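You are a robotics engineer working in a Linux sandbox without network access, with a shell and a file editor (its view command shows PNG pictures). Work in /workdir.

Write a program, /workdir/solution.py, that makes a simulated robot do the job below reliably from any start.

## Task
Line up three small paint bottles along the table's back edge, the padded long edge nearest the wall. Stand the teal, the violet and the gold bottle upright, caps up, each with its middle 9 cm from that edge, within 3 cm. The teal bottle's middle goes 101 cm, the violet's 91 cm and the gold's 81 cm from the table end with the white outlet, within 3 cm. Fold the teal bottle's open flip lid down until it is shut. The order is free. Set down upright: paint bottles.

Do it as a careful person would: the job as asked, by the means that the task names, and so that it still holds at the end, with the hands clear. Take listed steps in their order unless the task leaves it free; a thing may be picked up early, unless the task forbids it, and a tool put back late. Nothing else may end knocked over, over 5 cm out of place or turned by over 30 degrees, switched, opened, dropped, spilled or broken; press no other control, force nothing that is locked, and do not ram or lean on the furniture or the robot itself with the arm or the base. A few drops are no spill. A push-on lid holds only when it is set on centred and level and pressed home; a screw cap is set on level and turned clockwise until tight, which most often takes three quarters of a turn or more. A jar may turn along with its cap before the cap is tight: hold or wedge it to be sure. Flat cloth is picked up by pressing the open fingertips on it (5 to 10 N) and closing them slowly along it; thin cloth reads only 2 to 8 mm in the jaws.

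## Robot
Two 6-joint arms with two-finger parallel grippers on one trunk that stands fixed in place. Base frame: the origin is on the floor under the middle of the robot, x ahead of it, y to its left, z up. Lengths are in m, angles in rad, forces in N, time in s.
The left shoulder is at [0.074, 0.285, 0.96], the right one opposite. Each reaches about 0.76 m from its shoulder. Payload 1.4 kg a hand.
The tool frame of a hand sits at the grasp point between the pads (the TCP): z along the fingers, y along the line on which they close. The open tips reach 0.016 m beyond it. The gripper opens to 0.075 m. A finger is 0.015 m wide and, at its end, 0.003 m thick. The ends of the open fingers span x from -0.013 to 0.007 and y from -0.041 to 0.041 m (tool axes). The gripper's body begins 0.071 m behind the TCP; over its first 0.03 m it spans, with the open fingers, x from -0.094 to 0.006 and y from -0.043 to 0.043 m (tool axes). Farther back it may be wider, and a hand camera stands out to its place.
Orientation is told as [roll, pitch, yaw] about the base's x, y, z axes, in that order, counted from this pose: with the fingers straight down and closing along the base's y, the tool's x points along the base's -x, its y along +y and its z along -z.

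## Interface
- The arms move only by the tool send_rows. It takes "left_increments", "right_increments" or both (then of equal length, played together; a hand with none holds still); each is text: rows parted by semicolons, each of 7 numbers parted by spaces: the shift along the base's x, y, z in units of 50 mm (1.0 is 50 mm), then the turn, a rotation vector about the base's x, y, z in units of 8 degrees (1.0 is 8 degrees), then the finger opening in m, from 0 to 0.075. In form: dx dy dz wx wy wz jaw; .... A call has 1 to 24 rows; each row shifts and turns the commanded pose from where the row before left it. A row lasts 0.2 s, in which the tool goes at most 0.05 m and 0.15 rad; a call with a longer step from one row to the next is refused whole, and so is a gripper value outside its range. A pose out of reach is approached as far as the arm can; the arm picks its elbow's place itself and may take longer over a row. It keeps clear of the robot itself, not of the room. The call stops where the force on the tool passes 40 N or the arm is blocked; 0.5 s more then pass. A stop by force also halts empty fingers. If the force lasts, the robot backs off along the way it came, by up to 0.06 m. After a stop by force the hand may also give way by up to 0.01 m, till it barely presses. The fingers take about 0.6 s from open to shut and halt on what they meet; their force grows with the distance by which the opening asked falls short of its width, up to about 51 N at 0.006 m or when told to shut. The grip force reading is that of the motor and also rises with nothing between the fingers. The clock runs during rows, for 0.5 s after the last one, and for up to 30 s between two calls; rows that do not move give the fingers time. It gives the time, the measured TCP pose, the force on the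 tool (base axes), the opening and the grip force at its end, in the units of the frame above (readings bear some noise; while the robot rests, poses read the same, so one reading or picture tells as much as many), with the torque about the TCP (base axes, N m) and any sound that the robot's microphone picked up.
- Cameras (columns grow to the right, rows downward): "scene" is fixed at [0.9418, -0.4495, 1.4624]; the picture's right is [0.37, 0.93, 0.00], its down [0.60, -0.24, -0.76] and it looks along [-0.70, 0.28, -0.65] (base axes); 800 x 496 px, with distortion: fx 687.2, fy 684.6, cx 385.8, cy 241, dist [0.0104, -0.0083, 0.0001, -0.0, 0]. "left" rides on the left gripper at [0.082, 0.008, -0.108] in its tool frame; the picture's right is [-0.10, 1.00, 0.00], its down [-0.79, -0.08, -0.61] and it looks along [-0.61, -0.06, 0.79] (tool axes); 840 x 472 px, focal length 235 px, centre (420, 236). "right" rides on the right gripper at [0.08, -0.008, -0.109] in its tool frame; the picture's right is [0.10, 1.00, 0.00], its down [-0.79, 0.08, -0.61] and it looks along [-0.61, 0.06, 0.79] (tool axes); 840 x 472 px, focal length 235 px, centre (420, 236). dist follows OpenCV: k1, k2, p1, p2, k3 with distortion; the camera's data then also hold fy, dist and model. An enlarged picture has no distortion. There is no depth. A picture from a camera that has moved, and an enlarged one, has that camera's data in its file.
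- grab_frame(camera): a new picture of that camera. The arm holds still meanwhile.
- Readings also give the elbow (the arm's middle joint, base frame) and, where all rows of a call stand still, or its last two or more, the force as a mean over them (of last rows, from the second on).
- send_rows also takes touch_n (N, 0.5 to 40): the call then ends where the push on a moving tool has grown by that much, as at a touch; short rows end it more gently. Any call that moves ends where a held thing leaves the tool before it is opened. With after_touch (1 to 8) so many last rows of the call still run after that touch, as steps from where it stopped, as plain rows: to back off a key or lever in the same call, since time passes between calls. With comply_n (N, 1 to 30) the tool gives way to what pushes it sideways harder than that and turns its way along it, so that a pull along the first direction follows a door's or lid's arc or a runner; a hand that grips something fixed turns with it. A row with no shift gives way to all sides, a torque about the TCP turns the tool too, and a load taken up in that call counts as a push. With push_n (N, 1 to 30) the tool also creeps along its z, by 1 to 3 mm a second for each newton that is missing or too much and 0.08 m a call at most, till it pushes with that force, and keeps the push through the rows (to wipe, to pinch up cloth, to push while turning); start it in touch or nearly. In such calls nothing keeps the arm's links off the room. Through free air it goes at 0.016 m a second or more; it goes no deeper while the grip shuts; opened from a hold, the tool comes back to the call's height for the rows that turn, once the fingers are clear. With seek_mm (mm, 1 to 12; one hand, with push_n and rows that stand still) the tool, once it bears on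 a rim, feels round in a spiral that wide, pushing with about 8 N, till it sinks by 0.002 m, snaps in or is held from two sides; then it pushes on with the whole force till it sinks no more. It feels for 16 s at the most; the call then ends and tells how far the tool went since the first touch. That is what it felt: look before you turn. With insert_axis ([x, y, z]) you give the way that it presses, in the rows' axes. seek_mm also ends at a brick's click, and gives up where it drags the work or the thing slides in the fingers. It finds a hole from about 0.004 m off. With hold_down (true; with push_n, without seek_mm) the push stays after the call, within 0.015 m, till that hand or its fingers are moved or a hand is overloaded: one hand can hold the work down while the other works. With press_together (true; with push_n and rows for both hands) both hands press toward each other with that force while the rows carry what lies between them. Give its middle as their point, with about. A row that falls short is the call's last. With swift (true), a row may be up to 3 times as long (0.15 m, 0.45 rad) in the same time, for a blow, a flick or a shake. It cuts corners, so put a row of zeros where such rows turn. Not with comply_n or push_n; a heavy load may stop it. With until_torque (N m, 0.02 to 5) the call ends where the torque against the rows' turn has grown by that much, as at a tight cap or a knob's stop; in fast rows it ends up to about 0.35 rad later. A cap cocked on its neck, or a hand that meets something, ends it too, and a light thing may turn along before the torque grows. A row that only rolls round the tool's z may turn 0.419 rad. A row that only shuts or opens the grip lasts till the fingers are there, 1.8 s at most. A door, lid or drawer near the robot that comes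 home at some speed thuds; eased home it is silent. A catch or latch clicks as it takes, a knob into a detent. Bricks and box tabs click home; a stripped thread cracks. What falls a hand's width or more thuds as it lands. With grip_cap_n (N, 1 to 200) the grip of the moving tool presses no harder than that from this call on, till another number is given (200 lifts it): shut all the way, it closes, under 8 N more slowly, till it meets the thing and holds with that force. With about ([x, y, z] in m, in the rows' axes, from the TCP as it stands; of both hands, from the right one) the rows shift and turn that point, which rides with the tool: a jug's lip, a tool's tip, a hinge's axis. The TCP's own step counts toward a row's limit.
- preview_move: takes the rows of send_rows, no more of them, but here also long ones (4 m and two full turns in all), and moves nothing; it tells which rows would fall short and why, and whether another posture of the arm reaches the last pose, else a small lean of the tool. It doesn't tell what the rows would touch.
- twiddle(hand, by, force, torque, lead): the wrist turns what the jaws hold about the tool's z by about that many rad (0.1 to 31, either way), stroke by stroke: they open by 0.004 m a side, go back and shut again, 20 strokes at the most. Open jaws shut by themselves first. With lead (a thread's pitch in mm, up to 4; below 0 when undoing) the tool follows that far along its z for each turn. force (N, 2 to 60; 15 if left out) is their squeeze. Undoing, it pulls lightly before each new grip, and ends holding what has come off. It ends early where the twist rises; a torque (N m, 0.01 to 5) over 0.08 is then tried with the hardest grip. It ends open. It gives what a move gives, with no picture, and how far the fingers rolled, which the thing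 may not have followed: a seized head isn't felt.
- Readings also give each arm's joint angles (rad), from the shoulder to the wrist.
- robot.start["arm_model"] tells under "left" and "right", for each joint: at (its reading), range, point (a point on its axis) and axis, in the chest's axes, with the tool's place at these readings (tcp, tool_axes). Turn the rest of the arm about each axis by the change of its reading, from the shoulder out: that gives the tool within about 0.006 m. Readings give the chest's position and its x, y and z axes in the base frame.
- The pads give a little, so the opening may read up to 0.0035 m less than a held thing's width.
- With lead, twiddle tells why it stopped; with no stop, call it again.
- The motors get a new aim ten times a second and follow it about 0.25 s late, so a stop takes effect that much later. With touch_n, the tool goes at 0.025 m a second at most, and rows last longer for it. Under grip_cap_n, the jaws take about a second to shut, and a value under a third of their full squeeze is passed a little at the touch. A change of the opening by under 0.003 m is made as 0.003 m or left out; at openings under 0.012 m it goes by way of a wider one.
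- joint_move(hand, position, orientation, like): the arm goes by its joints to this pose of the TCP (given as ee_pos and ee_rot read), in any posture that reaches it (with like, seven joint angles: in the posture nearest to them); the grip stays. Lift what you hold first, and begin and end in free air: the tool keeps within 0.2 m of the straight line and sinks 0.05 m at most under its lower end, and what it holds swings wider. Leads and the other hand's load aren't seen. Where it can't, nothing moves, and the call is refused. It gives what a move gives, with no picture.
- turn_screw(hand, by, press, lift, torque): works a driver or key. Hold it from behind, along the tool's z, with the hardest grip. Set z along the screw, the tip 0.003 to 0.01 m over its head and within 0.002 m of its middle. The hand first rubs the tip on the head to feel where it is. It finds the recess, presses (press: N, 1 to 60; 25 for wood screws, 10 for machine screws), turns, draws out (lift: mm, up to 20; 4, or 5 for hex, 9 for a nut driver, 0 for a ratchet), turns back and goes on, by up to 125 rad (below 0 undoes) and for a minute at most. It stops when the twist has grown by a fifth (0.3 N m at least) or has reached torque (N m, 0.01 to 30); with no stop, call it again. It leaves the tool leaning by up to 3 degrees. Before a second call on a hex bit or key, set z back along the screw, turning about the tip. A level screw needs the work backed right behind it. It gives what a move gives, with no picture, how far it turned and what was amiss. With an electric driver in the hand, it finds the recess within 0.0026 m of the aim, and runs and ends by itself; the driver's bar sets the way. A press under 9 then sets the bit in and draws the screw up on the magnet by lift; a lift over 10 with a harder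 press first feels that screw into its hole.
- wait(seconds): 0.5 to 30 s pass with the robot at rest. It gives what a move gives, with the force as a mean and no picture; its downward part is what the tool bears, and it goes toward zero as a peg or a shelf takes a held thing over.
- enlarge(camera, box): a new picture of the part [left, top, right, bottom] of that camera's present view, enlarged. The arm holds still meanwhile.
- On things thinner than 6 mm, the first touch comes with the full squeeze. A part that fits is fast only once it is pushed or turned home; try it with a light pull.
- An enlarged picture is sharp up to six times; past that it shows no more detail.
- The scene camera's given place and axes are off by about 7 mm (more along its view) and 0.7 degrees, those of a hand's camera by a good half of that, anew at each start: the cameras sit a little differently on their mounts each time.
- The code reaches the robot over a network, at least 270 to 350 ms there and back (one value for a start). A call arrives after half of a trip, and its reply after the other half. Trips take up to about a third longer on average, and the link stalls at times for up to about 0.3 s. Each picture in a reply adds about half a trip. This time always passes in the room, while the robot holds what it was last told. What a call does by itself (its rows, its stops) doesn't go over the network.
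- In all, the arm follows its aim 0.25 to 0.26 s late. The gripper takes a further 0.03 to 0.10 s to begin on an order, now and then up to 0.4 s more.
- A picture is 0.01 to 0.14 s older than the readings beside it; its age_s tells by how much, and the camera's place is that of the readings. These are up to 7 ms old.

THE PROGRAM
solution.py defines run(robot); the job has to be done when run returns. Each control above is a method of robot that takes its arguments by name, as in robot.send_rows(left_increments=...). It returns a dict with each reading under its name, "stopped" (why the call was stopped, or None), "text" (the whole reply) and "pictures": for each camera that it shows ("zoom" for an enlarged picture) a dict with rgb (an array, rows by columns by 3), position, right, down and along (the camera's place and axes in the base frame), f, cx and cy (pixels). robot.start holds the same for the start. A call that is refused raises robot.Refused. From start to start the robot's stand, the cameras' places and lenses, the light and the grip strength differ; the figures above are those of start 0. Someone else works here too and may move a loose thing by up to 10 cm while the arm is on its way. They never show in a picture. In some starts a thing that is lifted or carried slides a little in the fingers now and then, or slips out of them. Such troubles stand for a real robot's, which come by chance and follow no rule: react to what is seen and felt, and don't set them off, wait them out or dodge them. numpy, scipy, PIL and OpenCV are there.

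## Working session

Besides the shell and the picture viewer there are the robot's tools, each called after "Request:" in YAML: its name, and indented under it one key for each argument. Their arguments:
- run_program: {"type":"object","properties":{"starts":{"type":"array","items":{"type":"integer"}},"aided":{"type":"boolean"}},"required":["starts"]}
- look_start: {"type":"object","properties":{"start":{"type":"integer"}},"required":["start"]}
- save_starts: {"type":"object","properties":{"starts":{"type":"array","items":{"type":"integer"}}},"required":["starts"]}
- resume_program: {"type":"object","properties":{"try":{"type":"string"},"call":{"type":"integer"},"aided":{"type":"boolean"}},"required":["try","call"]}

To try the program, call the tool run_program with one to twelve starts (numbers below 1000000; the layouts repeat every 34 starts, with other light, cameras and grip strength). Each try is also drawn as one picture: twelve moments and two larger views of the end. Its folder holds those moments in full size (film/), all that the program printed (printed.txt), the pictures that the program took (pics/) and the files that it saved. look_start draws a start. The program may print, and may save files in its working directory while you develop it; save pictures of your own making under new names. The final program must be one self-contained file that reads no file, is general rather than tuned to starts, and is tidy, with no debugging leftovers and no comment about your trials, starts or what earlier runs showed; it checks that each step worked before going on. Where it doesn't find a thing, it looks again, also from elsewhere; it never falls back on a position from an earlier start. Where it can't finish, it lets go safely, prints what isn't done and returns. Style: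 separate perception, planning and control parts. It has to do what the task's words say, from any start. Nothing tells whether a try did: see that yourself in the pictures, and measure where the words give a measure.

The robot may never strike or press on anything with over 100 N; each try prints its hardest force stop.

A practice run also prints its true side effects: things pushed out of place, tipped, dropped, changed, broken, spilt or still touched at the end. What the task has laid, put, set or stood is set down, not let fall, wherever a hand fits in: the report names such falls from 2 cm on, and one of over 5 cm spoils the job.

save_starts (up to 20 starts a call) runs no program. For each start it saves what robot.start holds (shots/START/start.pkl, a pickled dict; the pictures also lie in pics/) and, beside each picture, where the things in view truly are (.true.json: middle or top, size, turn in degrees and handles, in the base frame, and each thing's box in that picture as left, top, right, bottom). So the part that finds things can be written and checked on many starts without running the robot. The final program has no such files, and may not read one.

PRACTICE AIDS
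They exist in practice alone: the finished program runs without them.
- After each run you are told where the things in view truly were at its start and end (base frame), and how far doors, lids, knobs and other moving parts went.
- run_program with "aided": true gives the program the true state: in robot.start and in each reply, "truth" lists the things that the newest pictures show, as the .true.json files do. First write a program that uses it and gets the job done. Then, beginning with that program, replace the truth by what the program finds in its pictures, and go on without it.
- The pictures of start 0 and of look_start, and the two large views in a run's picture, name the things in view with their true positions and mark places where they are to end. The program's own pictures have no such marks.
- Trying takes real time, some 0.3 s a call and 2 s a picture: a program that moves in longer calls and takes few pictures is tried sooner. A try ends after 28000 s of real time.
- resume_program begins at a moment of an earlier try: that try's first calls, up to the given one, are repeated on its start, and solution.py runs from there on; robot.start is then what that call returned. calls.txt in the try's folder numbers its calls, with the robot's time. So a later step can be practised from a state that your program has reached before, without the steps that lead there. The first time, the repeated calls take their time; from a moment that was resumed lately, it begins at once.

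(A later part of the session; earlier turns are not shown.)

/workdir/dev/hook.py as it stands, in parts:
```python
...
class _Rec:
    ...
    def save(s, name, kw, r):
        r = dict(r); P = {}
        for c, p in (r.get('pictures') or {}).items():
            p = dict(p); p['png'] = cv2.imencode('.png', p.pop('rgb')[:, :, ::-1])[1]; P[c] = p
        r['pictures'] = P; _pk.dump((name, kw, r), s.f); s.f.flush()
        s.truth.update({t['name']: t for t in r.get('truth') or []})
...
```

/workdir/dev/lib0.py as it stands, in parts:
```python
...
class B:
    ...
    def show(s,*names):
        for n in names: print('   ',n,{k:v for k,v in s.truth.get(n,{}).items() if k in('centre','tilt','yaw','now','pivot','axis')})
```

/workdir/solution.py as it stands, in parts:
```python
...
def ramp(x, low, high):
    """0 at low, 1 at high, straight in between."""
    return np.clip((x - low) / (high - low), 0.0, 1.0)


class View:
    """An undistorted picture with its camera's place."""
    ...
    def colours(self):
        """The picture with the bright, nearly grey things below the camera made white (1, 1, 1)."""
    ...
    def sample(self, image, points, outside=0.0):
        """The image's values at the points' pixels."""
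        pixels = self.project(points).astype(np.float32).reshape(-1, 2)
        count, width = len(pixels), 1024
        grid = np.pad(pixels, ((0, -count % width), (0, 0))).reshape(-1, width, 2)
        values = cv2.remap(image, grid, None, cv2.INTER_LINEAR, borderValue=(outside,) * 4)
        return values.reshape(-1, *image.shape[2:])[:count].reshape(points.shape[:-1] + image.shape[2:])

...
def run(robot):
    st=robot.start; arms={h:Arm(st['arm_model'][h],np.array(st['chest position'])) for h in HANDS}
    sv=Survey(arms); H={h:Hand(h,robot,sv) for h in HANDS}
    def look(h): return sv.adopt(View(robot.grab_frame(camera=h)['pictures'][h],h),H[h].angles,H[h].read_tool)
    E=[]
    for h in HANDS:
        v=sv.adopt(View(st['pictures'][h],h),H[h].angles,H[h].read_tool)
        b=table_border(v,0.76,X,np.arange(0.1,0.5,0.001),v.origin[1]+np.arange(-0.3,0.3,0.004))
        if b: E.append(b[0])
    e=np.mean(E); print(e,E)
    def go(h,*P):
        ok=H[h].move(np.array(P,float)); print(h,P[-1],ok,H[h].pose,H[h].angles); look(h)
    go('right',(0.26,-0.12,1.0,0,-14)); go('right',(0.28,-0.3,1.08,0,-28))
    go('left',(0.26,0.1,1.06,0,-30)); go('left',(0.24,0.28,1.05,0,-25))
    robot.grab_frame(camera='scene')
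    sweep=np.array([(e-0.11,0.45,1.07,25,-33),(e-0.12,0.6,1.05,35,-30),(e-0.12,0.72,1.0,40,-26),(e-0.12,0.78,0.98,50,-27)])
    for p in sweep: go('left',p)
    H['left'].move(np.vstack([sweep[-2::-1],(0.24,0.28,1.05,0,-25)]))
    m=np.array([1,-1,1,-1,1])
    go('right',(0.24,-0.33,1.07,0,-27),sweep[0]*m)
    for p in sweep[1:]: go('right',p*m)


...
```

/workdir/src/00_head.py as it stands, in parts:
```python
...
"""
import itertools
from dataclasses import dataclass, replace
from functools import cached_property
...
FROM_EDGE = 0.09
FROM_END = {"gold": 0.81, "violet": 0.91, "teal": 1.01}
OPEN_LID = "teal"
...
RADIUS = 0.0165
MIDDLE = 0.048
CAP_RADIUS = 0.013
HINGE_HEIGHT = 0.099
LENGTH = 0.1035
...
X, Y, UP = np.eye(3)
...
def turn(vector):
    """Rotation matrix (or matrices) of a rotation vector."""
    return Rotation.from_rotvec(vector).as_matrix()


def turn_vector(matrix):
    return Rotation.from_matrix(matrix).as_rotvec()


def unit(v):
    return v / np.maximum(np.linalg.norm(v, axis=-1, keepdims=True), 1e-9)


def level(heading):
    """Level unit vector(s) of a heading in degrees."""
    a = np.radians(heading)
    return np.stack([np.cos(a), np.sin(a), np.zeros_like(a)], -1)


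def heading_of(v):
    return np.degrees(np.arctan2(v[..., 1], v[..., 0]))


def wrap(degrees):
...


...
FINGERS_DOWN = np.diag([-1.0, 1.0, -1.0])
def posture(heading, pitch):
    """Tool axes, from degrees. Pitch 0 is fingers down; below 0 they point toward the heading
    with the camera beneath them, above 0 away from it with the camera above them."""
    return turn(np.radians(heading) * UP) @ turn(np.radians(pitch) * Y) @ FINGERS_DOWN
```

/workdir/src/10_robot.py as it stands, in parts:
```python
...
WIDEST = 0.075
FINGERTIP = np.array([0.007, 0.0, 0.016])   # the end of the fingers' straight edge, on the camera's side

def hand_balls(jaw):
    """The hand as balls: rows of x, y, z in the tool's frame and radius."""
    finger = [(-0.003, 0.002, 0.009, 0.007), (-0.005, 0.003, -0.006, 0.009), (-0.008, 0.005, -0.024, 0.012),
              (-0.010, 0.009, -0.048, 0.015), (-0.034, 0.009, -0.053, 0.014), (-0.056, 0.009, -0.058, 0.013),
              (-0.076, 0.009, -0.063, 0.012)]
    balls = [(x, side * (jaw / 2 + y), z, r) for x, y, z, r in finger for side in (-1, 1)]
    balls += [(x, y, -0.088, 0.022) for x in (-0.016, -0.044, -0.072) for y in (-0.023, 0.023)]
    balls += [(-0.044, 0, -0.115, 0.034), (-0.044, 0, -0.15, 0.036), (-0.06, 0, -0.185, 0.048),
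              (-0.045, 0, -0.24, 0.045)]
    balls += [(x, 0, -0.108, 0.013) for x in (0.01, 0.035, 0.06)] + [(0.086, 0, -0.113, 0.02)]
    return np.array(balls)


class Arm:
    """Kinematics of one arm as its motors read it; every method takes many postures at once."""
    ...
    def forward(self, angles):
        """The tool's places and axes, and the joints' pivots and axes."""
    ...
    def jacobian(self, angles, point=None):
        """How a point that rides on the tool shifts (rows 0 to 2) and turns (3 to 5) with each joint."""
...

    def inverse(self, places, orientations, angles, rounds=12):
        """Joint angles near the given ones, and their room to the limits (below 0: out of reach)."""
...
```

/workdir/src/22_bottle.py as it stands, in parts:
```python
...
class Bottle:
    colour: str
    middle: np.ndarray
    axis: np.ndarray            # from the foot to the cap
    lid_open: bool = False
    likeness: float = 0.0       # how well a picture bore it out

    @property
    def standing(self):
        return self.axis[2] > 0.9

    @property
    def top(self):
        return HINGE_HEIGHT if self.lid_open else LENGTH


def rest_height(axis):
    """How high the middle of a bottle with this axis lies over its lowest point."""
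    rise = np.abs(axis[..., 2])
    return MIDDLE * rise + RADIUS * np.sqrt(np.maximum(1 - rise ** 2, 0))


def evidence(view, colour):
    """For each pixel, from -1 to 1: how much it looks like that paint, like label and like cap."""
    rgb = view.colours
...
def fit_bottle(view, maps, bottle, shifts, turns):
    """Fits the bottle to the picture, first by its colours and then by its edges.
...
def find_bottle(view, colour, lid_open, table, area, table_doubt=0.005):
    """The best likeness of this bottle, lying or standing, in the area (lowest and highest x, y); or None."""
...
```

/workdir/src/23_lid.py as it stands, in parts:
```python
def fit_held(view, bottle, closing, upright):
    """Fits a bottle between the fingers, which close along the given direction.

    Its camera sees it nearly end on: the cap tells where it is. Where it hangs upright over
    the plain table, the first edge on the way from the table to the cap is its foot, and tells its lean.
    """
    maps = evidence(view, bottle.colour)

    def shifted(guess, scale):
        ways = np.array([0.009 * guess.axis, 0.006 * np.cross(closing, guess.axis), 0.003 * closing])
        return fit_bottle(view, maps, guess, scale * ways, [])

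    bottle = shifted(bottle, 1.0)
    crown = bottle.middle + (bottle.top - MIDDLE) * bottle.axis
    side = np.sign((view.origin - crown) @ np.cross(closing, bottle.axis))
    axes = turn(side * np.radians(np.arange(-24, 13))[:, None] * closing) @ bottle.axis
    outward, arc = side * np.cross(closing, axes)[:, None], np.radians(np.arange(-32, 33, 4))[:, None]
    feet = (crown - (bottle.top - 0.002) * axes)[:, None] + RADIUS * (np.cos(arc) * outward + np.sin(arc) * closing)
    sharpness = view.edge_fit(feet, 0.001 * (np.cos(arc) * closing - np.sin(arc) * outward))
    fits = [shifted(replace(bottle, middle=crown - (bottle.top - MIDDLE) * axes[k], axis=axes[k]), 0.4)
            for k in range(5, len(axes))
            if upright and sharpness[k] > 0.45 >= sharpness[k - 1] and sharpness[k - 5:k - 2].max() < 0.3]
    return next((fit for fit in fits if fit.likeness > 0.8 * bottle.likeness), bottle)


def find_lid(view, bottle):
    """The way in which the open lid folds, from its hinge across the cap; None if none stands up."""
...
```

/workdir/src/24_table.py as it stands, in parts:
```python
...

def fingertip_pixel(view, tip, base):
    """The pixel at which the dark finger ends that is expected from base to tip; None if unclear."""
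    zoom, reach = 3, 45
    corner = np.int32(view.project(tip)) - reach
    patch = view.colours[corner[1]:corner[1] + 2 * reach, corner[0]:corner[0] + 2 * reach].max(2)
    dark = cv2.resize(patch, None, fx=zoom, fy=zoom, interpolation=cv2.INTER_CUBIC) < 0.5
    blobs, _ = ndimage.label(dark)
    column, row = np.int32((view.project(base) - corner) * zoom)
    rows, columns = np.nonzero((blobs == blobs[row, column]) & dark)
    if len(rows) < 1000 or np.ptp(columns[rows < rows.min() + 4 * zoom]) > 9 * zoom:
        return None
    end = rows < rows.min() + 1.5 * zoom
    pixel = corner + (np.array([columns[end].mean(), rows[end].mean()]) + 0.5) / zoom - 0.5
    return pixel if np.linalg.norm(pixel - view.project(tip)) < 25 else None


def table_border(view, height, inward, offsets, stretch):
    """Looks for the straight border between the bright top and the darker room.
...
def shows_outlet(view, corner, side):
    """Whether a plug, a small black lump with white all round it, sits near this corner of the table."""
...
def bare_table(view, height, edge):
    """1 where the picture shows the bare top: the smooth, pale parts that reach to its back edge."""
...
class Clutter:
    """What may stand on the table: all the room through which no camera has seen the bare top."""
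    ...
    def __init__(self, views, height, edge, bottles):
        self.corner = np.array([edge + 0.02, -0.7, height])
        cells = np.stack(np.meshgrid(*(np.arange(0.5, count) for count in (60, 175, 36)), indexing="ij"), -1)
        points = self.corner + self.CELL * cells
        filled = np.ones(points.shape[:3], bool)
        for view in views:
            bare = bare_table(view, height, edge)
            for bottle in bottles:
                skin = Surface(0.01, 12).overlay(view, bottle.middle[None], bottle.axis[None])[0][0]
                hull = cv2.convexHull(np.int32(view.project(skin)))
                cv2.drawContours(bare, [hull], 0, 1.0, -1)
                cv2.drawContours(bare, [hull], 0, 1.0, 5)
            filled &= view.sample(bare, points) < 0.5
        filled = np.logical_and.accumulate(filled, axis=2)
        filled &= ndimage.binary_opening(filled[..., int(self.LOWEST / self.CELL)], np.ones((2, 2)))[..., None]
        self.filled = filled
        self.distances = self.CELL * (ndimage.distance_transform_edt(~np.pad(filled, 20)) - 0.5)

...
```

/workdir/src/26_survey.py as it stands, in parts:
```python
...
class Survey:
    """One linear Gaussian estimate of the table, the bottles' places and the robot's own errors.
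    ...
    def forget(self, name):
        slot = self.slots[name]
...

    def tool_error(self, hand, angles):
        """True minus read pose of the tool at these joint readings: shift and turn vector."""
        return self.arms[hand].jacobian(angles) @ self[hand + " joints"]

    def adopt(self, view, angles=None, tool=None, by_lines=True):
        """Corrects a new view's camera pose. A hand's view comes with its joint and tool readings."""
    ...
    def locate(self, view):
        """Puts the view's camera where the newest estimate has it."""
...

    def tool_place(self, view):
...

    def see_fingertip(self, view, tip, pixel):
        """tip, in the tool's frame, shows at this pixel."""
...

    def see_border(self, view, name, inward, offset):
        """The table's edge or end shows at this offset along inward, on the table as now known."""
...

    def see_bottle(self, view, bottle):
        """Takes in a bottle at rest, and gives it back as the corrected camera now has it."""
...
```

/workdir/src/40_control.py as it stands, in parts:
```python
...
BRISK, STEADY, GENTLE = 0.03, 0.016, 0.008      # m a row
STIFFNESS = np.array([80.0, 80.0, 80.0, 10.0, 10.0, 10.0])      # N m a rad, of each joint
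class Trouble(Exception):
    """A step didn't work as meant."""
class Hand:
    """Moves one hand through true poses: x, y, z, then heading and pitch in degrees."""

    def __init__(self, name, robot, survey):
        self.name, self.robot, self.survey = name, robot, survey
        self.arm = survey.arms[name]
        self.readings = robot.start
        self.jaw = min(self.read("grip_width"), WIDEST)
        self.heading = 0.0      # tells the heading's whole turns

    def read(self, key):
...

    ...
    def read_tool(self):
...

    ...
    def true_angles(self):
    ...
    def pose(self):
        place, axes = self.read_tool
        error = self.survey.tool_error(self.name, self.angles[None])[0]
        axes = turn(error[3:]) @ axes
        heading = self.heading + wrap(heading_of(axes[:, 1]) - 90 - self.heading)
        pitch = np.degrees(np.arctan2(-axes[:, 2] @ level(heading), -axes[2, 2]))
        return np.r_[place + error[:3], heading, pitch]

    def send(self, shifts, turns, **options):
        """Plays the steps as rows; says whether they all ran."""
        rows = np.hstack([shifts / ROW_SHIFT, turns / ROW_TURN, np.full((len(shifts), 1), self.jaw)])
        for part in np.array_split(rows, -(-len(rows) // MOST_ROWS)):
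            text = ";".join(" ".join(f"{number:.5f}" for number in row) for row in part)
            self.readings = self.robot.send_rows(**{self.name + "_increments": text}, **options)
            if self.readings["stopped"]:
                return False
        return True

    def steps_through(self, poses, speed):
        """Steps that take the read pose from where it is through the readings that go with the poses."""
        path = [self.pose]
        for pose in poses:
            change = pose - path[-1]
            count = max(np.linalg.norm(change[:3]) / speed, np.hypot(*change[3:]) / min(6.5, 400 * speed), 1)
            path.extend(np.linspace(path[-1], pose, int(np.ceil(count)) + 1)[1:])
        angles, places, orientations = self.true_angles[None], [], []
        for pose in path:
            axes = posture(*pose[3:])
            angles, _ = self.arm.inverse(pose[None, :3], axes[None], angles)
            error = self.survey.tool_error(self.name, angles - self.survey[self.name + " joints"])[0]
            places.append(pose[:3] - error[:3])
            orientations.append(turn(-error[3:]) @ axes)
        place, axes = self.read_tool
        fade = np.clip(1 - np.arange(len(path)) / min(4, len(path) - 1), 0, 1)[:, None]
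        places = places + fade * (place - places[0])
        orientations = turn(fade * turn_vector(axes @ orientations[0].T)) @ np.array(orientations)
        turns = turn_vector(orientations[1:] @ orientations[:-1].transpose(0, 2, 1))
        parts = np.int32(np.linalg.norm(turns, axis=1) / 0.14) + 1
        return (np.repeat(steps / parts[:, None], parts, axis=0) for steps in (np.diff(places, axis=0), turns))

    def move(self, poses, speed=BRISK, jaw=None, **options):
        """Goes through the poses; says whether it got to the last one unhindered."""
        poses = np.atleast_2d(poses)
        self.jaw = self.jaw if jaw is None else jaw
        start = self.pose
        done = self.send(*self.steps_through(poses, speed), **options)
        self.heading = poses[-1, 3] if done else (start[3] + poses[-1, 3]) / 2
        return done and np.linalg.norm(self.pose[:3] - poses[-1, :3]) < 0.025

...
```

View /workdir/my/a.png

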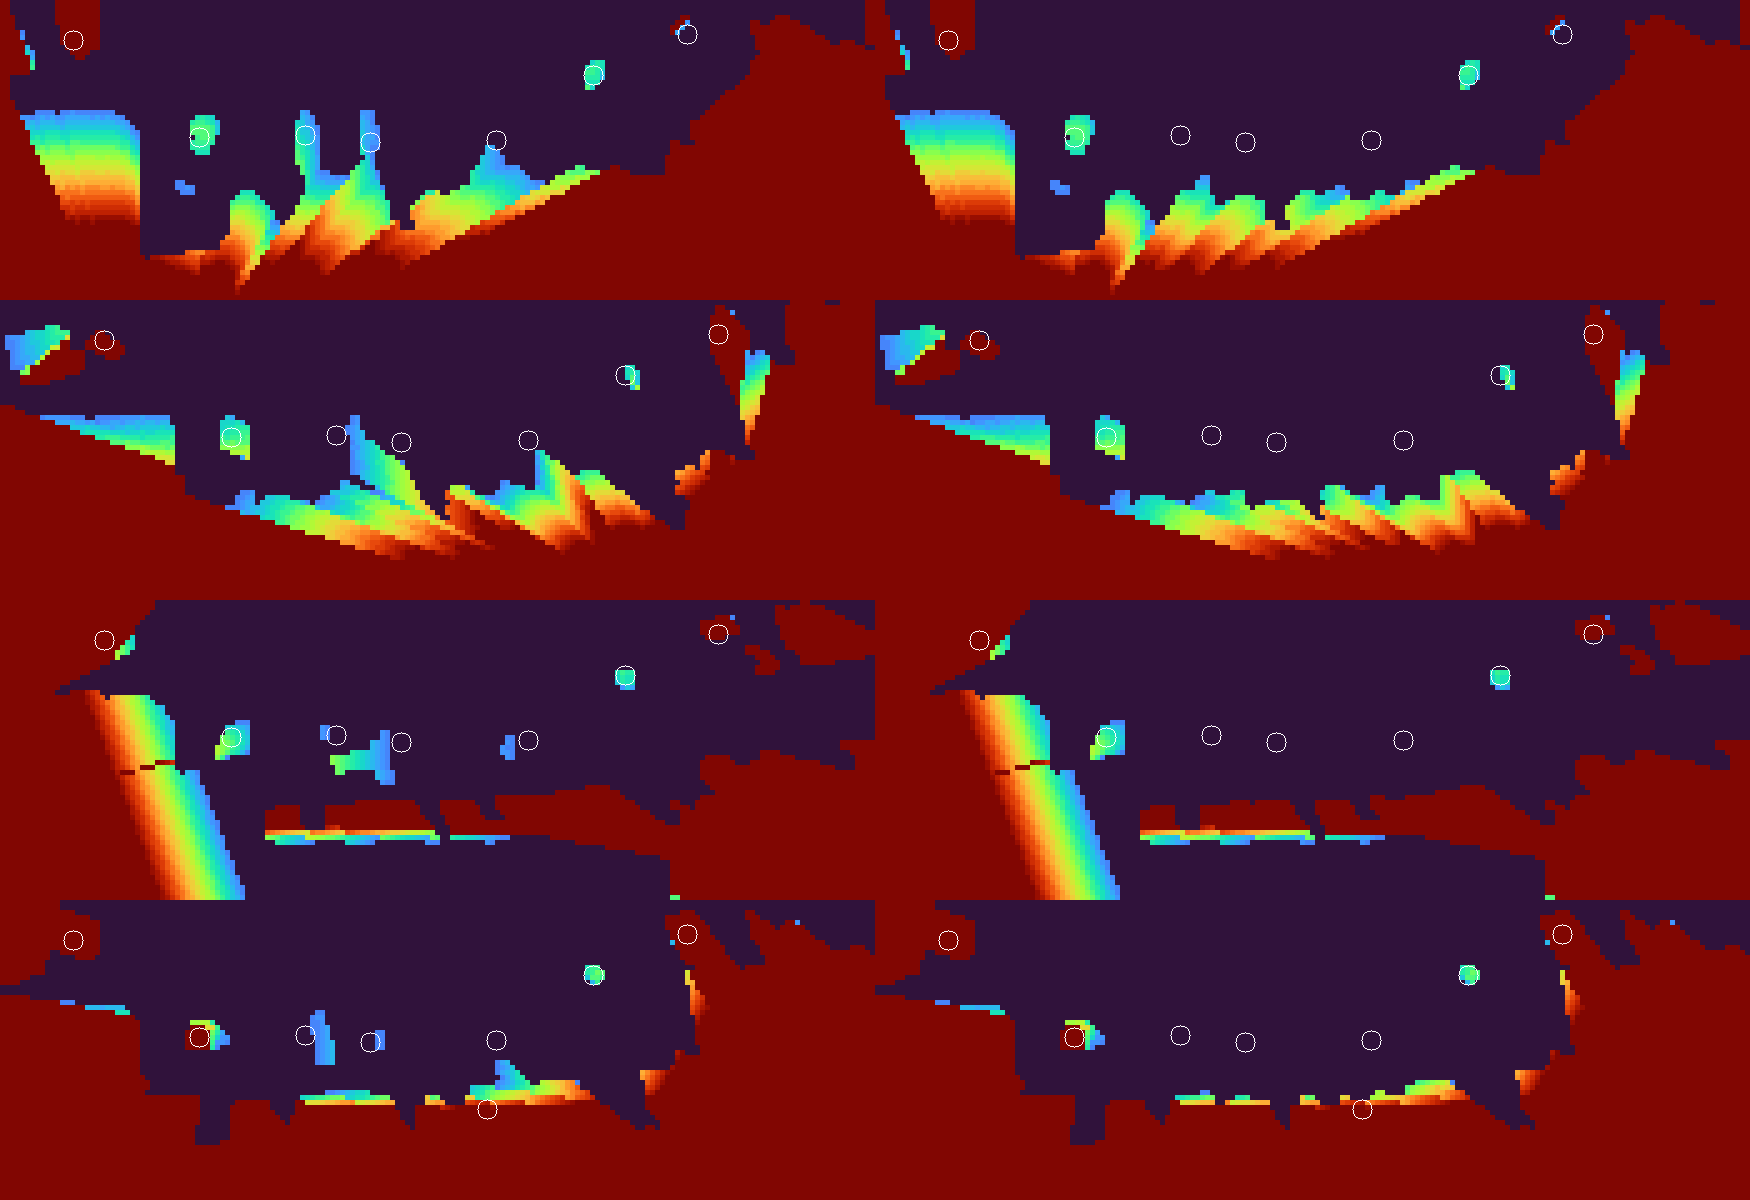

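```bash
cd /workdir; python - <<'E'
import re
def sub(f,a,b):
    s=open(f).read(); assert s.count(a)==1,(f,a,s.count(a)); open(f,'w').write(s.replace(a,b))
sub('src/00_head.py','import itertools\n','import copy\nimport itertools\n')
sub('src/00_head.py','''    return turn(np.radians(heading) * UP) @ turn(np.radians(pitch) * Y) @ FINGERS_DOWN
''','''    ahead, pitch = level(heading), np.radians(pitch)[..., None]
    x, z = -np.cos(pitch) * ahead + np.sin(pitch) * UP, -np.sin(pitch) * ahead - np.cos(pitch) * UP
    return np.stack([x, np.cross(z, x), z], -1)
''')
sub('src/22_bottle.py','''    likeness: float = 0.0       # how well a picture bore it out
''','''    likeness: float = 0.0       # how well a picture bore it out
    fold: np.ndarray = None     # where seen: from the open lid's hinge across the cap
''')
sub('src/22_bottle.py','''        return HINGE_HEIGHT if self.lid_open else LENGTH
''','''        return HINGE_HEIGHT if self.lid_open else LENGTH

    @property
    def crown(self):
        return self.middle + (self.top - MIDDLE) * self.axis

    @property
    def balls(self):
        heights = np.arange(0.013, 0.125 if self.lid_open else 0.1, 0.0155)
        return np.c_[self.middle + np.outer(heights - MIDDLE, self.axis), np.full(len(heights), RADIUS + 0.001)]
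''')
sub('src/23_lid.py','''    crown = bottle.middle + (bottle.top - MIDDLE) * bottle.axis
    side''','''    crown = bottle.crown
    side''')
s=open('src/24_table.py').read()
a=s.index("            bare = bare_table(view, height, edge)"); b=s.index("        filled = np.logical_and.acc")
s=s[:a]+'''            filled &= view.sample(bare_table(view, height, edge), points) < 0.5
            for bottle in bottles:      # these are known better, and so is the room that they hide
                near = np.linalg.norm(points[..., :2] - bottle.middle[:2], axis=-1) < 0.085
                sight = bottle.balls[:, :3] - view.origin
                beside = (sight ** 2).sum(1) - (unit(points[near] - view.origin) @ sight.T) ** 2
                filled[near] &= beside.min(1) > 0.026 ** 2
'''+s[b:]
s=s.replace("        self.filled = filled\n","")
s=s.replace('''def fingertip_pixel(view, tip, base):
    """The pixel at which the dark finger ends that is expected from base to tip; None if unclear."""''','''def fingertip_pixel(view, light, tip, base):
    """The pixel at which the finger ends that is expected from base to tip, dark against the light; None if unclear."""''')
s=s.replace("patch = view.colours[corner[1]:corner[1] + 2 * reach, corner[0]:corner[0] + 2 * reach].max(2)","patch = light[corner[1]:corner[1] + 2 * reach, corner[0]:corner[0] + 2 * reach]")
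open('src/24_table.py','w').write(s)
sub('src/26_survey.py','''    def tool_error(self, hand, angles):''','''    def spread(self, name):
        return np.sqrt(np.diag(self.doubt)[self.slots[name]].max())

    def true_arm(self, hand):
        """The arm's model for true joint angles."""
        arm = copy.copy(self.arms[hand])
        arm.limits = arm.limits + self[hand + " joints"][:, None]
        return arm

    def tool_error(self, hand, angles):''')
E
cat > src/28_eyes.py <<'E'


class Eyes:
    """Takes the pictures, finds things in them and keeps the survey up to date."""

    SURE = 0.24     # the likeness from which a find counts

    def __init__(self, robot, survey, hands):
        self.robot, self.survey, self.hands = robot, survey, hands
        self.backdrops = {hand: 0.0 for hand in HANDS}      # each pixel at its brightest, with the jaws wide open

    def look(self, camera, by_lines=True, picture=None):
        picture = picture or self.robot.grab_frame(camera=camera)["pictures"][camera]
        if camera not in HANDS:
            return self.survey.adopt(View(picture))
        hand = self.hands[camera]
        view = self.survey.adopt(View(picture, camera), hand.angles, hand.read_tool, by_lines)
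        if hand.read("grip_width") > WIDEST - 0.001:
            self.backdrops[camera] = np.maximum(self.backdrops[camera], view.colours.max(2))
        return view

    def note_fingertips(self, view):
        """Learns how the camera sits from where it sees its own wide open fingers."""
        place = self.survey.tool_place(view)
        for side in (-1, 1):
            tip = np.array([0.007, side * (WIDEST / 2 + 0.0015), 0.0135])
            base = tip + [-0.002, side * 0.004, -0.022]
            pixel = fingertip_pixel(view, self.backdrops[view.hand], *(place + view.tool_axes @ p for p in (tip, base)))
            if pixel is not None:
                self.survey.see_fingertip(view, tip, pixel)

    def note_edge(self, view):
        """Measures the table's back edge, the one toward the robot, where this view shows it."""
        survey = self.survey
        known = survey.spread("edge") < 0.1
        offsets = survey["edge"] + np.arange(-0.05, 0.05, 0.001) if known else np.arange(0.1, 0.6, 0.001)
        border = table_border(survey.locate(view), survey["table"], X, offsets, view.origin[1] + np.arange(-0.3, 0.3, 0.004))
        return border is not None and border[1] > 0.12 and survey.see_border(view, "edge", X, border[0])

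    def find_end(self, view, side):
        """The table's end on that side as an offset for the survey, and whether it has the outlet; or None."""
        survey = self.survey
        offsets = -side * survey.locate(view).origin[1] + np.arange(-0.55, 0.1, 0.001)
        border = table_border(view, survey["table"], -side * Y, offsets, survey["edge"] + np.arange(0.0, 0.4, 0.004))
        if border is None:
            return None
        return border[0], shows_outlet(view, np.array([survey["edge"], -side * border[0], survey["table"]]), side)

    def find(self, view, colour, lid_open, around=None):
        """The bottle at rest as this view shows it, anywhere on the table or around a place; or None."""
        survey = self.survey
        area = ([survey["edge"], -0.6], [survey["edge"] + 0.42, 0.6])
        if around is not None:
            area = around[:2] - 0.06, around[:2] + 0.06
        bottle = find_bottle(survey.locate(view), colour, lid_open, survey["table"], area, 0.004 + survey.spread("table"))
        if bottle is None or bottle.likeness < self.SURE or unit(view.origin - bottle.middle)[2] < 0.35:
            return None
        return bottle

    def find_all(self, views, lid_open):
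        """The bottles by colour; for each, what most views agree on."""
        bottles = {}
        for colour in FROM_END:
            finds = [(view, self.find(view, colour, lid_open and colour == OPEN_LID)) for view in views]
            finds = [(view, bottle) for view, bottle in finds if bottle]
            groups = [[(view, other) for view, other in finds if is_like(bottle, other, 0.045, 25)] for _, bottle in finds]
            agreeing = max(groups, key=lambda group: sum(bottle.likeness for _, bottle in group), default=[])
            for view, bottle in sorted(agreeing, key=lambda find: find[1].likeness):
                self.survey.see_bottle(view, bottle)
                bottles[colour] = bottle
        return {colour: replace(bottle, middle=np.r_[self.survey[colour], self.survey["table"] + rest_height(bottle.axis)])
                for colour, bottle in bottles.items()}

    def for_hand(self, view, bottle):
        """The bottle of this view with its lid, placed so that the hand's poses lead to it."""
        fold = find_lid(view, bottle) if bottle.lid_open else None
        slack = self.hands[view.hand].pose[:3] - self.survey.tool_place(view)
        return replace(bottle, middle=bottle.middle + slack, fold=fold)

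    def sight(self, hand, expected, by_lines=True):
        """A close look at a bottle at rest; None if it isn't about where it was."""
        view = self.look(hand, by_lines)
        bottle = self.find(view, expected.colour, expected.lid_open, expected.middle)
        if bottle is None or not is_like(bottle, expected, 0.03, 15):
            return None
        return self.for_hand(view, self.survey.see_bottle(view, bottle))

    def sight_held(self, hand, expected, upright):
        """A look at the bottle in that hand; None if it doesn't show."""
        view = self.look(hand, by_lines=upright)
        closing = view.tool_axes[:, 1]
        expected = replace(expected, axis=unit(expected.axis - closing * (closing @ expected.axis)))
        bottle = fit_held(view, expected, closing, upright)
        return self.for_hand(view, bottle) if bottle.likeness > 0.13 else None

    def sight_from_side(self, hand, expected):
        """A level look at a standing bottle that the other hand holds; None if it doesn't show."""
        view = self.look(hand, by_lines=False)
        maps = evidence(view, expected.colour)
        bottle = fit_bottle(view, maps, fit_bottle(view, maps, expected, 0.009 * np.eye(3), []), 0.004 * np.eye(3), [])
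        return replace(self.for_hand(view, bottle), fold=expected.fold) if bottle.likeness > 0.13 else None
E
cat >> src/22_bottle.py <<'E'


def is_like(bottle, other, distance, degrees):
    """Whether two poses differ by less than so much."""
    return np.linalg.norm(bottle.middle - other.middle) < distance and bottle.axis @ other.axis > np.cos(np.radians(degrees))
E
cat > src/30_plan.py <<'E'


# =====================================================================================
# Planning
# =====================================================================================
# A pose of a hand is x, y, z, then heading and pitch in degrees; a path is a row of poses.

GRIP_OFFSET = 0.008     # the grasp point lies this far from the bottle's middle toward its cap
OPEN_JAW, PRESSING_JAW = 0.06, 0.008
HOVER, LIFT = 0.11, 0.022
LYING_PITCH, STANDING_PITCH = -40.0, 50.0   # a quarter turn apart, both with the hand clear of the table
HEADINGS = np.arange(-175.0, 180.0, 10.0)
UNFIT = 100.0           # the cost of a path that collides or is out of reach


def shifted(pose, shift):
    return pose + np.concatenate([shift, np.zeros_like(shift[..., :2])], -1)


def backed_off(pose, distance):
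    """The pose moved up and back along the fingers."""
    return shifted(pose, distance * unit(UP - posture(pose[..., 3], pose[..., 4])[..., 2]))


def grip_pose(bottle, heading, pitch):
    over_table = 0.0 if bottle.standing else 0.0025
    return np.r_[bottle.middle + GRIP_OFFSET * bottle.axis + over_table * UP, heading, pitch]


def carried(bottle, start, end):
    """The held bottle once the hand has gone from one pose to the other."""
    rotation = posture(*end[3:]) @ posture(*start[3:]).T
    return replace(bottle, middle=end[:3] + rotation @ (bottle.middle - start[:3]), axis=rotation @ bottle.axis,
                   fold=None if bottle.fold is None else rotation @ bottle.fold)


def release_pose(bottle, grasp, spot, heading, pitch):
    """The pose in which the bottle, held in the grasp, rests on this spot of the table."""
    turned = carried(bottle, grasp, np.array([0, 0, 0, heading, pitch]))
    return np.r_[spot + rest_height(turned.axis) * UP - turned.middle, heading, pitch]


def folding_path(bottle, fold, heading, pitch):
    """Poses in which the shut fingers' end comes down behind the lid, folds it over and rests on its tab."""
    hinge, ahead = bottle.crown - CAP_RADIUS * fold, level(heading)
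    tab = hinge + 0.031 * fold
    tips = [hinge - 0.06 * ahead + 0.09 * UP, hinge - 0.04 * ahead + 0.006 * UP, hinge - 0.012 * ahead + 0.015 * UP,
            tab + 0.015 * UP, tab + 0.003 * UP]
    return np.array([np.r_[tip - posture(heading, pitch) @ FINGERTIP, heading, pitch] for tip in tips])


def placed(balls, poses):
    """Balls given in the tool's frame, with the tool at these poses."""
    axes = posture(poses[..., 3], poses[..., 4])
    centres = poses[..., None, :3] + balls[:, :3] @ np.swapaxes(axes, -1, -2)
    return np.concatenate([centres, np.broadcast_to(balls[:, 3:], centres.shape[:-1] + (1,))], -1)


def gaps_between(balls, others):
    """For each of the balls, the gap to the nearest of the others."""
    squares = (balls[..., :3] ** 2).sum(-1)[..., None] + (others[:, :3] ** 2).sum(1) - 2 * balls[..., :3] @ others[:, :3].T
    return (np.sqrt(np.maximum(squares, 0)) - others[:, 3]).min(-1) - balls[..., 3]


def tightness(gaps):
    """The cost of a path from the gaps at its poses."""
    squeeze = ramp(gaps, 0.04, 0.0) ** 2
    return 3 * squeeze.max(-1) + 3 * squeeze.mean(-1) + UNFIT * (1 - gaps.min(-1) / 0.02) * (gaps.min(-1) < 0.003)


@dataclass(frozen=True)
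class Transfer:
    """One hand takes a bottle up and sets it down."""
    cost: float
    hand: str
    bottle: Bottle
    grasp: np.ndarray
    release: np.ndarray

    @property
    def outcome(self):
        return carried(self.bottle, self.grasp, self.release)


@dataclass(frozen=True)
class Folding:
    """One hand holds the standing bottle, and the other comes at its lid in this posture."""
    cost: float
    holder: str
    hold: np.ndarray
    presser: str
    heading: float
    pitch: float

    def cost_for(self, fold):
        askew = abs(wrap(heading_of(fold) - self.heading))
        return self.cost + (askew / 22) ** 2 + UNFIT * (askew > 36)


def cheapest(plans):
    return min(plans, key=lambda plan: plan.cost, default=None)


class Planner:
    """Chooses hands, grasps and paths for the table as last seen."""

    def __init__(self, survey, hands, clutter, bottles):
        self.survey, self.hands, self.clutter, self.bottles = survey, hands, clutter, bottles

    def obstacles(self, hand, without=None):
        """Balls for the other hand and the bottles; a lying one may be brushed."""
        other = self.hands[other_than(hand)]
        bottles = [bottle.balls - [0, 0, 0, 0 if bottle.standing else 0.008]
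                   for colour, bottle in self.bottles.items() if colour != without]
        return np.vstack([placed(hand_balls(other.jaw), other.pose), *bottles])

    def judge(self, hand, paths, jaw, obstacles, load=np.zeros((0, 4))):
        """A cost for each path, from how near it comes to things and to the joints' limits."""
        arm, axes = self.survey.true_arm(hand), posture(paths[..., 3], paths[..., 4])
        angles, room = np.tile(self.hands[hand].true_angles, (len(paths), 1)), np.inf
        for k in range(paths.shape[1]):
            angles, free = arm.inverse(paths[:, k, :3], axes[:, k], angles, rounds=10 if k else 40)
            room = np.minimum(room, free)
        balls = placed(np.vstack([hand_balls(jaw), load]), paths)
        gaps = np.minimum(self.clutter.distance(balls[..., :3]) - balls[..., 3], gaps_between(balls, obstacles))
        over_table = np.maximum(balls[..., 2] - self.survey["table"], self.survey["edge"] - balls[..., 0]) - balls[..., 3]
        body = slice(4, len(hand_balls(jaw)))       # the fingers' ends and the load are meant to reach the table
        gaps = np.minimum(gaps.min(-1), over_table[..., body].min(-1) + 0.005)
        return tightness(gaps) + 2 * ramp(room, 0.35, 0.0) ** 2 + UNFIT * (room < 0.04)

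    def route(self, hand, start, end, jaw, held=None):
        """The best path and its cost. held is the bottle in the hand, as it is at the start."""
        t = np.linspace(0, 1, 15)
        paces = [t, ramp(t, 0, 0.6), ramp(t, 0.4, 1)]
        arch = np.minimum(1, 4 * np.minimum(t, 1 - t))
        shapes = list(itertools.product(paces, paces, paces, (0.0, 0.04, 0.11)))
        paths = np.array([start + np.c_[way, way, t, heading, pitch] * (end - start) + np.outer(rise * arch, [0, 0, 1, 0, 0])
                          for way, heading, pitch, rise in shapes])
        load = np.zeros((0, 4))
        if held:
            load = np.c_[(held.balls[:, :3] - start[:3]) @ posture(*start[3:]), held.balls[:, 3]]
            lowest = placed(load, paths)[..., 2].min(-1) - RADIUS - self.survey["table"]
            paths[..., 2] += np.maximum(LIFT - lowest, 0) * arch
        cost = self.judge(hand, paths, 2 * RADIUS if held else jaw, self.obstacles(hand, held and held.colour), load)
        cost += [rise * (12 if held else 4) + 0.05 * sum(pace is not t for pace in paces) for *paces, rise in shapes]
        return paths[np.argmin(cost)], cost.min()

    def open_ways(self, hand, poses, colour, most):
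        """The best few of the poses for the open hand to come to and leave, with their costs."""
        paths = np.stack([backed_off(np.array(poses), distance) for distance in np.linspace(0, HOVER, 6)], 1)
        cost = self.judge(hand, paths, OPEN_JAW, self.obstacles(hand, colour))
        return [(cost[k], poses[k]) for k in np.argsort(cost)[:most] if cost[k] < UNFIT]

    def link(self, hand, bottle, pairs, tries=4):
        """Transfers for the most promising of these costs, grasps and releases."""
        for cost, grasp, release in sorted(pairs, key=lambda pair: pair[0])[:tries]:
            start, end = shifted(grasp, LIFT * UP), shifted(release, LIFT * UP)
            _, carrying = self.route(hand, start, end, 0.0, carried(bottle, grasp, start))
            if carrying < UNFIT:
                yield Transfer(cost + carrying, hand, bottle, grasp, release)

    def stand(self, bottle, spot):
        """The best transfer that stands the bottle on the spot, with an open lid turned to where it can be shut."""
        foldings = self.foldings(replace(bottle, middle=spot + MIDDLE * UP, axis=UP)) if bottle.fold is not None else []

        def lid_cost(grasp, release):
            fold = carried(bottle, grasp, release).fold
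            return min((folding.cost + abs(wrap(heading_of(fold) - folding.heading)) / 12 for folding in foldings), default=0)

        plans = []
        if bottle.standing:
            grips = [(itertools.product(HEADINGS, [pitch]), pitch) for pitch in (STANDING_PITCH, -STANDING_PITCH)]
        else:
            grips = [([(heading_of(-bottle.axis), LYING_PITCH)], STANDING_PITCH)]
        for postures, pitch in grips:
            poses = [grip_pose(bottle, *way) for way in postures]
            for hand in HANDS:
                pairs = []
                for taking, grasp in self.open_ways(hand, poses, bottle.colour, 5):
                    releases = [release_pose(bottle, grasp, spot, heading, pitch) for heading in HEADINGS]
                    pairs += [(taking + leaving + abs(release[3] - grasp[3]) / 200 + lid_cost(grasp, release), grasp, release)
                              for leaving, release in self.open_ways(hand, releases, bottle.colour, 12)]
                plans += self.link(hand, bottle, pairs)
        return cheapest(plans)

    def fetch(self, bottle, spot):
        """A transfer that lays a lying bottle where it can well be taken to be stood on the spot."""
        along = heading_of(-bottle.axis)
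        poses = [grip_pose(bottle, wrap(along + flip), pitch) for flip in (0, 180) for pitch in (10, -10, -25, -40)]
        layings = [(np.array([self.survey["edge"] + x, spot[1] + y, spot[2]]), heading) for x in (0.15, 0.21)
                   for y in np.arange(-0.12, 0.13, 0.04) for heading in (-35, 0, 35)]
        lying = [replace(bottle, middle=place + RADIUS * UP, axis=-level(heading)) for place, heading in layings]
        next_grasps = [grip_pose(laid, heading, LYING_PITCH) for laid, (_, heading) in zip(lying, layings)]
        promising = sorted((cost, next(k for k, pose in enumerate(next_grasps) if pose is grasp))
                           for hand in HANDS for cost, grasp in self.open_ways(hand, next_grasps, bottle.colour, 8))
        sequels = {k: self.stand(replace(lying[k], fold=None), spot) for _, k in promising}
        plans = []
        for hand in HANDS:
            pairs = []
            for taking, grasp in self.open_ways(hand, poses, bottle.colour, 3):
                for k in (k for k, sequel in sequels.items() if sequel):
                    place, heading = layings[k]
                    release = release_pose(bottle, grasp, place, wrap(grasp[3] + heading - along), grasp[4])
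                    pairs += [(taking + leaving + sequels[k].cost, grasp, release)
                              for leaving, _ in self.open_ways(hand, [release], bottle.colour, 1)]
            plans += self.link(hand, bottle, pairs)
        return cheapest(plans)

    def foldings(self, bottle):
        """The ways in which both hands can get at the standing bottle's lid."""
        found = []
        postures = list(itertools.product(HEADINGS, (-62.0, -70.0)))
        paths = np.array([folding_path(bottle, level(heading), heading, pitch) for heading, pitch in postures])
        for holder in HANDS:
            presser = other_than(holder)
            pressing = self.judge(presser, paths, PRESSING_JAW, self.obstacles(presser, bottle.colour))
            holds = [grip_pose(bottle, heading, STANDING_PITCH) for heading in HEADINGS]
            for holding, hold in self.open_ways(holder, holds, bottle.colour, 5):
                gaps = gaps_between(placed(hand_balls(PRESSING_JAW), paths), placed(hand_balls(2 * RADIUS), hold))
                costs = holding + pressing + tightness(gaps.min(-1))
                found += [Folding(cost, holder, hold, presser, *way) for cost, way in zip(costs, postures) if cost < UNFIT]
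        return found
E
cat >> src/00_head.py <<'E'
E
python - <<'E'
s=open('/workdir/src/10_robot.py').read()
s=s.replace('''def hand_balls(jaw):''','''def other_than(hand):
    return HANDS[1 - HANDS.index(hand)]


def hand_balls(jaw):''')
open('/workdir/src/10_robot.py','w').write(s)
s=open('/workdir/src/40_control.py').read()
s=s.replace('''    def __init__(self, name, robot, survey):
        self.name, self.robot, self.survey = name, robot, survey
        self.arm = survey.arms[name]
        self.readings = robot.start
''','''    def __init__(self, name, robot, survey, readings):
        self.name, self.robot, self.survey = name, robot, survey
        self.readings = readings        # shared by both hands
''')
s=s.replace('''        self.heading = 0.0      # tells the heading's whole turns
''','''        self.clicked = False
''')
s=s.replace('''        heading = self.heading + wrap(heading_of(axes[:, 1]) - 90 - self.heading)
''','''        heading = wrap(heading_of(axes[:, 1]) - 90)
''')
s=s.replace('''            self.readings = self.robot.send_rows(**{self.name + "_increments": text}, **options)
            if self.readings["stopped"]:
''','''            reply = self.robot.send_rows(**{self.name + "_increments": text}, **options)
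            self.readings.update(reply)
            self.clicked |= "click" in str(reply.get("heard"))
            if reply["stopped"]:
''')
s=s.replace('''        path = [self.pose]
''','''        path = [self.pose]
        path[0][3] = poses[0, 3] + wrap(path[0][3] - poses[0, 3])
''')
s=s.replace('''        angles, places, orientations = self.true_angles[None], [], []
''','''        arm, angles, places, orientations = self.survey.true_arm(self.name), self.true_angles[None], [], []
''').replace("angles, _ = self.arm.inverse(pose[None","angles, _ = arm.inverse(pose[None")
a=s.index("    def move(self, poses")
s=s[:a]+'''    def move(self, poses, speed=BRISK, jaw=None):
        """Goes through the poses; says whether it got to the last one unhindered."""
        poses = np.atleast_2d(poses)
        self.jaw = self.jaw if jaw is None else jaw
        return self.send(*self.steps_through(poses, speed)) and np.linalg.norm(self.pose[:3] - poses[-1, :3]) < 0.025

    def reach(self, poses, speed=BRISK, jaw=None, within=0.025):
        """Goes through the poses, and makes up for what the soft joints leave of the way to the last."""
        poses = np.atleast_2d(poses)
        done = self.move(poses, speed, jaw)
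        for _ in range(2):
            if done and np.linalg.norm(self.pose[:3] - poses[-1, :3]) > within:
                done = self.move(poses[-1], GENTLE)
        if not done:
            raise Trouble(f"the {self.name} hand was stopped on its way")

    def set_jaw(self, jaw):
        self.jaw = jaw
        self.send(np.zeros((3, 3)), np.zeros((3, 3)))

    @property
    def holds_bottle(self):
        return self.jaw == 0 and abs(self.read("grip_width") - (2 * RADIUS - 0.0015)) < 0.0035

    def lower(self, deepest):
        """Lowers the held bottle until the table takes it over: the hand no longer follows. Says whether it did."""
        step, lag = 0.006, 0.0
        for _ in range(int(deepest / step) + 3):
            height = self.read_tool[0][2]
            if not self.send(np.outer([0.5, 0.5, 0], -step * UP), np.zeros((3, 3))):
                return False
            sunk = height - self.read_tool[0][2]
            lag += step - sunk
            if sunk < 0.4 * step and lag > 0.008:
                return self.send(np.outer([1, 0], (lag - 0.004) * UP), np.zeros((2, 3)))
        return False

    def press(self, hardest):
        """Presses the fingers' end straight down, ever harder, until something clicks.

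        The joints are springs: the aim that gives a force lies where the arm would be bent to by it.
        """
        arm, angles = self.survey.arms[self.name], self.angles[None]
        (place,), (axes,), _, _ = arm.forward(angles)
        bend = -UP @ arm.jacobian(angles, (place + axes @ FINGERTIP)[None])[0, :3] / STIFFNESS
        start, aim, trim = self.read_tool[0], (place, axes), np.zeros(3)

        def bear(force, rows):
            nonlocal aim
            (to_place,), (to_axes,), _, _ = arm.forward(angles + force * bend)
            shift, twist = to_place + trim - aim[0], turn_vector(to_axes @ aim[1].T)
            aim, shares = (to_place + trim, to_axes), np.r_[np.full(rows, 1 / rows), 0]
            return self.send(np.outer(shares, shift), np.outer(shares, twist))

        self.clicked = False
        for force in np.arange(2.0, hardest + 1, 2.0):
            if not bear(force, 2):
                return False
            drift = self.read_tool[0] - start
            trim[:2] -= 0.8 * drift[:2]
            if self.clicked or drift[2] < -0.016 or np.linalg.norm(drift[:2]) > 0.012:
                break
        trim *= 0.5
        for force in np.arange(force - 4, 0, -4.0):
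            bear(force, 2)
        trim[:] = 0
        bear(0.0, 3)
        return self.clicked
'''
open('/workdir/src/40_control.py','w').write(s)
E
cat > src/50_job.py <<'E'


# =====================================================================================
# The job
# =====================================================================================

ORDER = ("violet", "gold", "teal")      # the middle one while there is room beside it, the open one last
NEAR_ENOUGH = 0.017
MOST_ROUNDS = 22
EASY = 7.0              # the cost up to which a plan is taken without looking for another
HARDEST_PRESS = 30.0

# Poses of the left hand from which its camera sees the table, with z from its top; the right's mirror them.
LOOKOUTS = np.array([[0.25, 0.25, 0.28, 0, -24], [0.27, 0.12, 0.25, 0, -14], [0.24, 0.38, 0.30, -15, -32]])
# The same for the way to the table's end, with x from its back edge.
TO_THE_END = np.array([[-0.11, 0.45, 0.31, 25, -33], [-0.12, 0.6, 0.29, 35, -30], [-0.12, 0.72, 0.24, 40, -26],
                       [-0.12, 0.78, 0.22, 50, -27]])


class Job:
    """Looks, plans one step, does it and looks again, until nothing is left to do."""

    def __init__(self, robot):
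        start = robot.start
        self.survey = Survey({hand: Arm(start["arm_model"][hand], np.array(start["chest position"])) for hand in HANDS})
        readings = dict(start)
        self.hands = {hand: Hand(hand, robot, self.survey, readings) for hand in HANDS}
        self.eyes = Eyes(robot, self.survey, self.hands)
        self.start_pictures = start["pictures"]
        self.planner = None
        self.side = 0           # +1 where the outlet is at the left end, -1 at the right
        self.lid_open = True
        self.fold = None        # of the open lid, when last seen from near by

    def do(self):
        """Does the job, and gives back what is left undone."""
        self.measure_table()
        for _ in range(MOST_ROUNDS):
            self.look_round()
            if not self.undone():
                return []
            try:
                if not self.next_step():
                    break
            except Trouble as trouble:
                print(f"Trying again: {trouble}.")
            self.withdraw()
        else:
            self.look_round()
        return self.undone()

    # ---- Finding out how things stand ----

    def for_side(self, hand, poses, x=0.0):
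        side = 1 if hand == "left" else -1
        return shifted(poses * [1, side, 1, side, 1], np.array([x, 0, self.survey["table"]]))

    def goal(self, colour):
        return np.array([self.survey["edge"] + FROM_EDGE, self.survey["end"] - self.side * FROM_END[colour], self.survey["table"]])

    def measure_table(self):
        """Finds the table's height, its back edge and the end with the outlet."""
        views = [self.eyes.look(camera, picture=self.start_pictures[camera]) for camera in (*HANDS, "scene")]
        for lookout in (None, *LOOKOUTS[1::-1]):
            if lookout is not None:
                for name, hand in self.hands.items():
                    hand.reach(self.for_side(name, lookout), jaw=WIDEST)
                views = [self.eyes.look(hand) for hand in HANDS]
            if sum(self.eyes.note_edge(view) for view in views[:2]) or self.survey.spread("edge") < 0.1:
                self.eyes.find_all(views, self.lid_open)
        if self.survey.spread("edge") > 0.1:
            raise Trouble("the table's back edge wasn't found")
        for view in views:
            self.eyes.note_fingertips(view)
        if not any(self.find_outlet(hand) for hand in HANDS):
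            raise Trouble("the table's end with the outlet wasn't found")

    def find_outlet(self, name):
        """Takes the hand along the table to its end and back, and measures that end if it has the outlet."""
        hand, side = self.hands[name], 1 if name == "left" else -1
        way = self.for_side(name, TO_THE_END, self.survey["edge"])
        hand.reach(way[0])
        finds = []
        for pose in way[1:]:
            hand.reach(pose)
            view = self.eyes.look(name)
            self.eyes.note_edge(view)
            finds.append((view, self.eyes.find_end(view, side)))
        hand.reach(np.vstack([way[-2::-1], self.for_side(name, LOOKOUTS[0])]))
        finds = [(view, find[0]) for view, find in finds if find and find[1]]
        for view, offset in finds:
            if abs(offset - min(offset for _, offset in finds)) < 0.04:
                self.side = side
                self.survey.see_border(view, "end", -side * Y, offset)
        return self.side != 0

    def look_round(self):
        """Finds the bottles and the clutter, from further lookouts too if a bottle doesn't show."""
        views, bottles = [], {}
        for k, lookout in enumerate(LOOKOUTS):
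            for name, hand in self.hands.items() if k else ():
                hand.move(self.for_side(name, lookout))
            views += [self.eyes.look(camera) for camera in (*HANDS, "scene")]
            bottles.update(self.eyes.find_all(views[-3:], self.lid_open))
            if len(bottles) == len(ORDER):
                break
        for name, hand in self.hands.items() if k else ():
            hand.move(self.for_side(name, LOOKOUTS[0]))
        if self.lid_open and OPEN_LID in bottles:
            bottles[OPEN_LID] = self.with_lid(bottles[OPEN_LID], views[-3:])
        views = [self.survey.locate(view) for view in views]
        clutter = Clutter(views, self.survey["table"], self.survey["edge"], bottles.values())
        self.planner = Planner(self.survey, self.hands, clutter, bottles)

    def with_lid(self, bottle, views):
        """The open bottle with the way its lid folds: as last seen, or else, lying, with the heavy lid beneath."""
        if not bottle.standing:
            return replace(bottle, fold=UP)
        return replace(bottle, fold=self.fold)

    def in_place(self, colour):
        bottle = self.planner.bottles.get(colour)
        return bool(bottle) and bottle.standing and np.linalg.norm((bottle.middle - self.goal(colour))[:2]) < NEAR_ENOUGH

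    def undone(self):
        things = [f"the {colour} bottle " + ("doesn't stand in its place" if colour in self.planner.bottles else "wasn't found")
                  for colour in ORDER if not self.in_place(colour)]
        return things + [f"the {OPEN_LID} lid isn't shut"] * self.lid_open

    # ---- Choosing the next step ----

    def next_step(self):
        """Does the next thing that can be done; says whether there was one."""
        planner, plans = self.planner, []
        for bottle in (planner.bottles[c] for c in ORDER if c in planner.bottles and not self.in_place(c)):
            plans.append(planner.stand(bottle, self.goal(bottle.colour)))
            if not bottle.standing and not (plans[-1] and plans[-1].cost < EASY):
                plans[-1] = cheapest(filter(None, [plans[-1], planner.fetch(bottle, self.goal(bottle.colour))]))
            if plans[-1] and plans[-1].cost < 2 * EASY:
                break
        plan = cheapest(filter(None, plans))
        if not plan and self.lid_open and self.in_place(OPEN_LID):
            bottle = planner.bottles[OPEN_LID]
            folding = min(planner.foldings(bottle), default=None,
                          key=lambda way: way.cost if bottle.fold is None else way.cost_for(bottle.fold))
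            if folding and (bottle.fold is None or folding.cost_for(bottle.fold) < UNFIT):
                self.shut_lid(bottle, folding)
                return True
            plan = folding and planner.stand(bottle, self.goal(OPEN_LID))
        if plan:
            self.transfer(plan)
        return bool(plan)

    # ---- Steps ----

    def travel(self, hand, pose, jaw, held=None):
        path, cost = self.planner.route(hand.name, hand.pose, pose, jaw, held)
        if cost >= UNFIT:
            raise Trouble(f"the {hand.name} hand has no clear way")
        hand.reach(path[1:], STEADY if held else BRISK, jaw)

    def grasp(self, hand, bottle, pose):
        """Takes hold of the bottle, aiming anew on the way; gives it back as it lies in the hand."""
        self.travel(hand, backed_off(pose, HOVER), OPEN_JAW)
        try:
            for distance, within in ((HOVER / 2, 0.006), (0.0, 0.002)):
                seen = self.eyes.sight(hand.name, bottle, by_lines=distance > 0)
                if seen is None:
                    raise Trouble(f"the {bottle.colour} bottle is no longer where it was")
                swing = 0.0 if bottle.standing else wrap(heading_of(seen.axis) - heading_of(bottle.axis))
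                bottle, pose = seen, grip_pose(seen, pose[3] + swing, pose[4])
                hand.reach(backed_off(pose, distance), STEADY if distance else GENTLE, within=within)
            self.survey.forget(bottle.colour)
            hand.set_jaw(0.0)
            held = hand.holds_bottle and self.eyes.sight_held(hand.name, bottle, upright=False)
            if not held or not is_like(held, bottle, 0.015, 15):
                raise Trouble(f"the {bottle.colour} bottle wasn't gripped well")
        except Trouble:
            self.let_go(hand)
            raise
        return held

    def let_go(self, hand):
        hand.set_jaw(OPEN_JAW)
        pose = hand.pose
        distance = np.clip(self.survey["table"] + 0.16 - pose[2], 0.02, HOVER)
        hand.move(backed_off(pose, distance), STEADY)

    def transfer(self, plan):
        hand, outcome = self.hands[plan.hand], plan.outcome
        bottle = self.grasp(hand, plan.bottle, plan.grasp)
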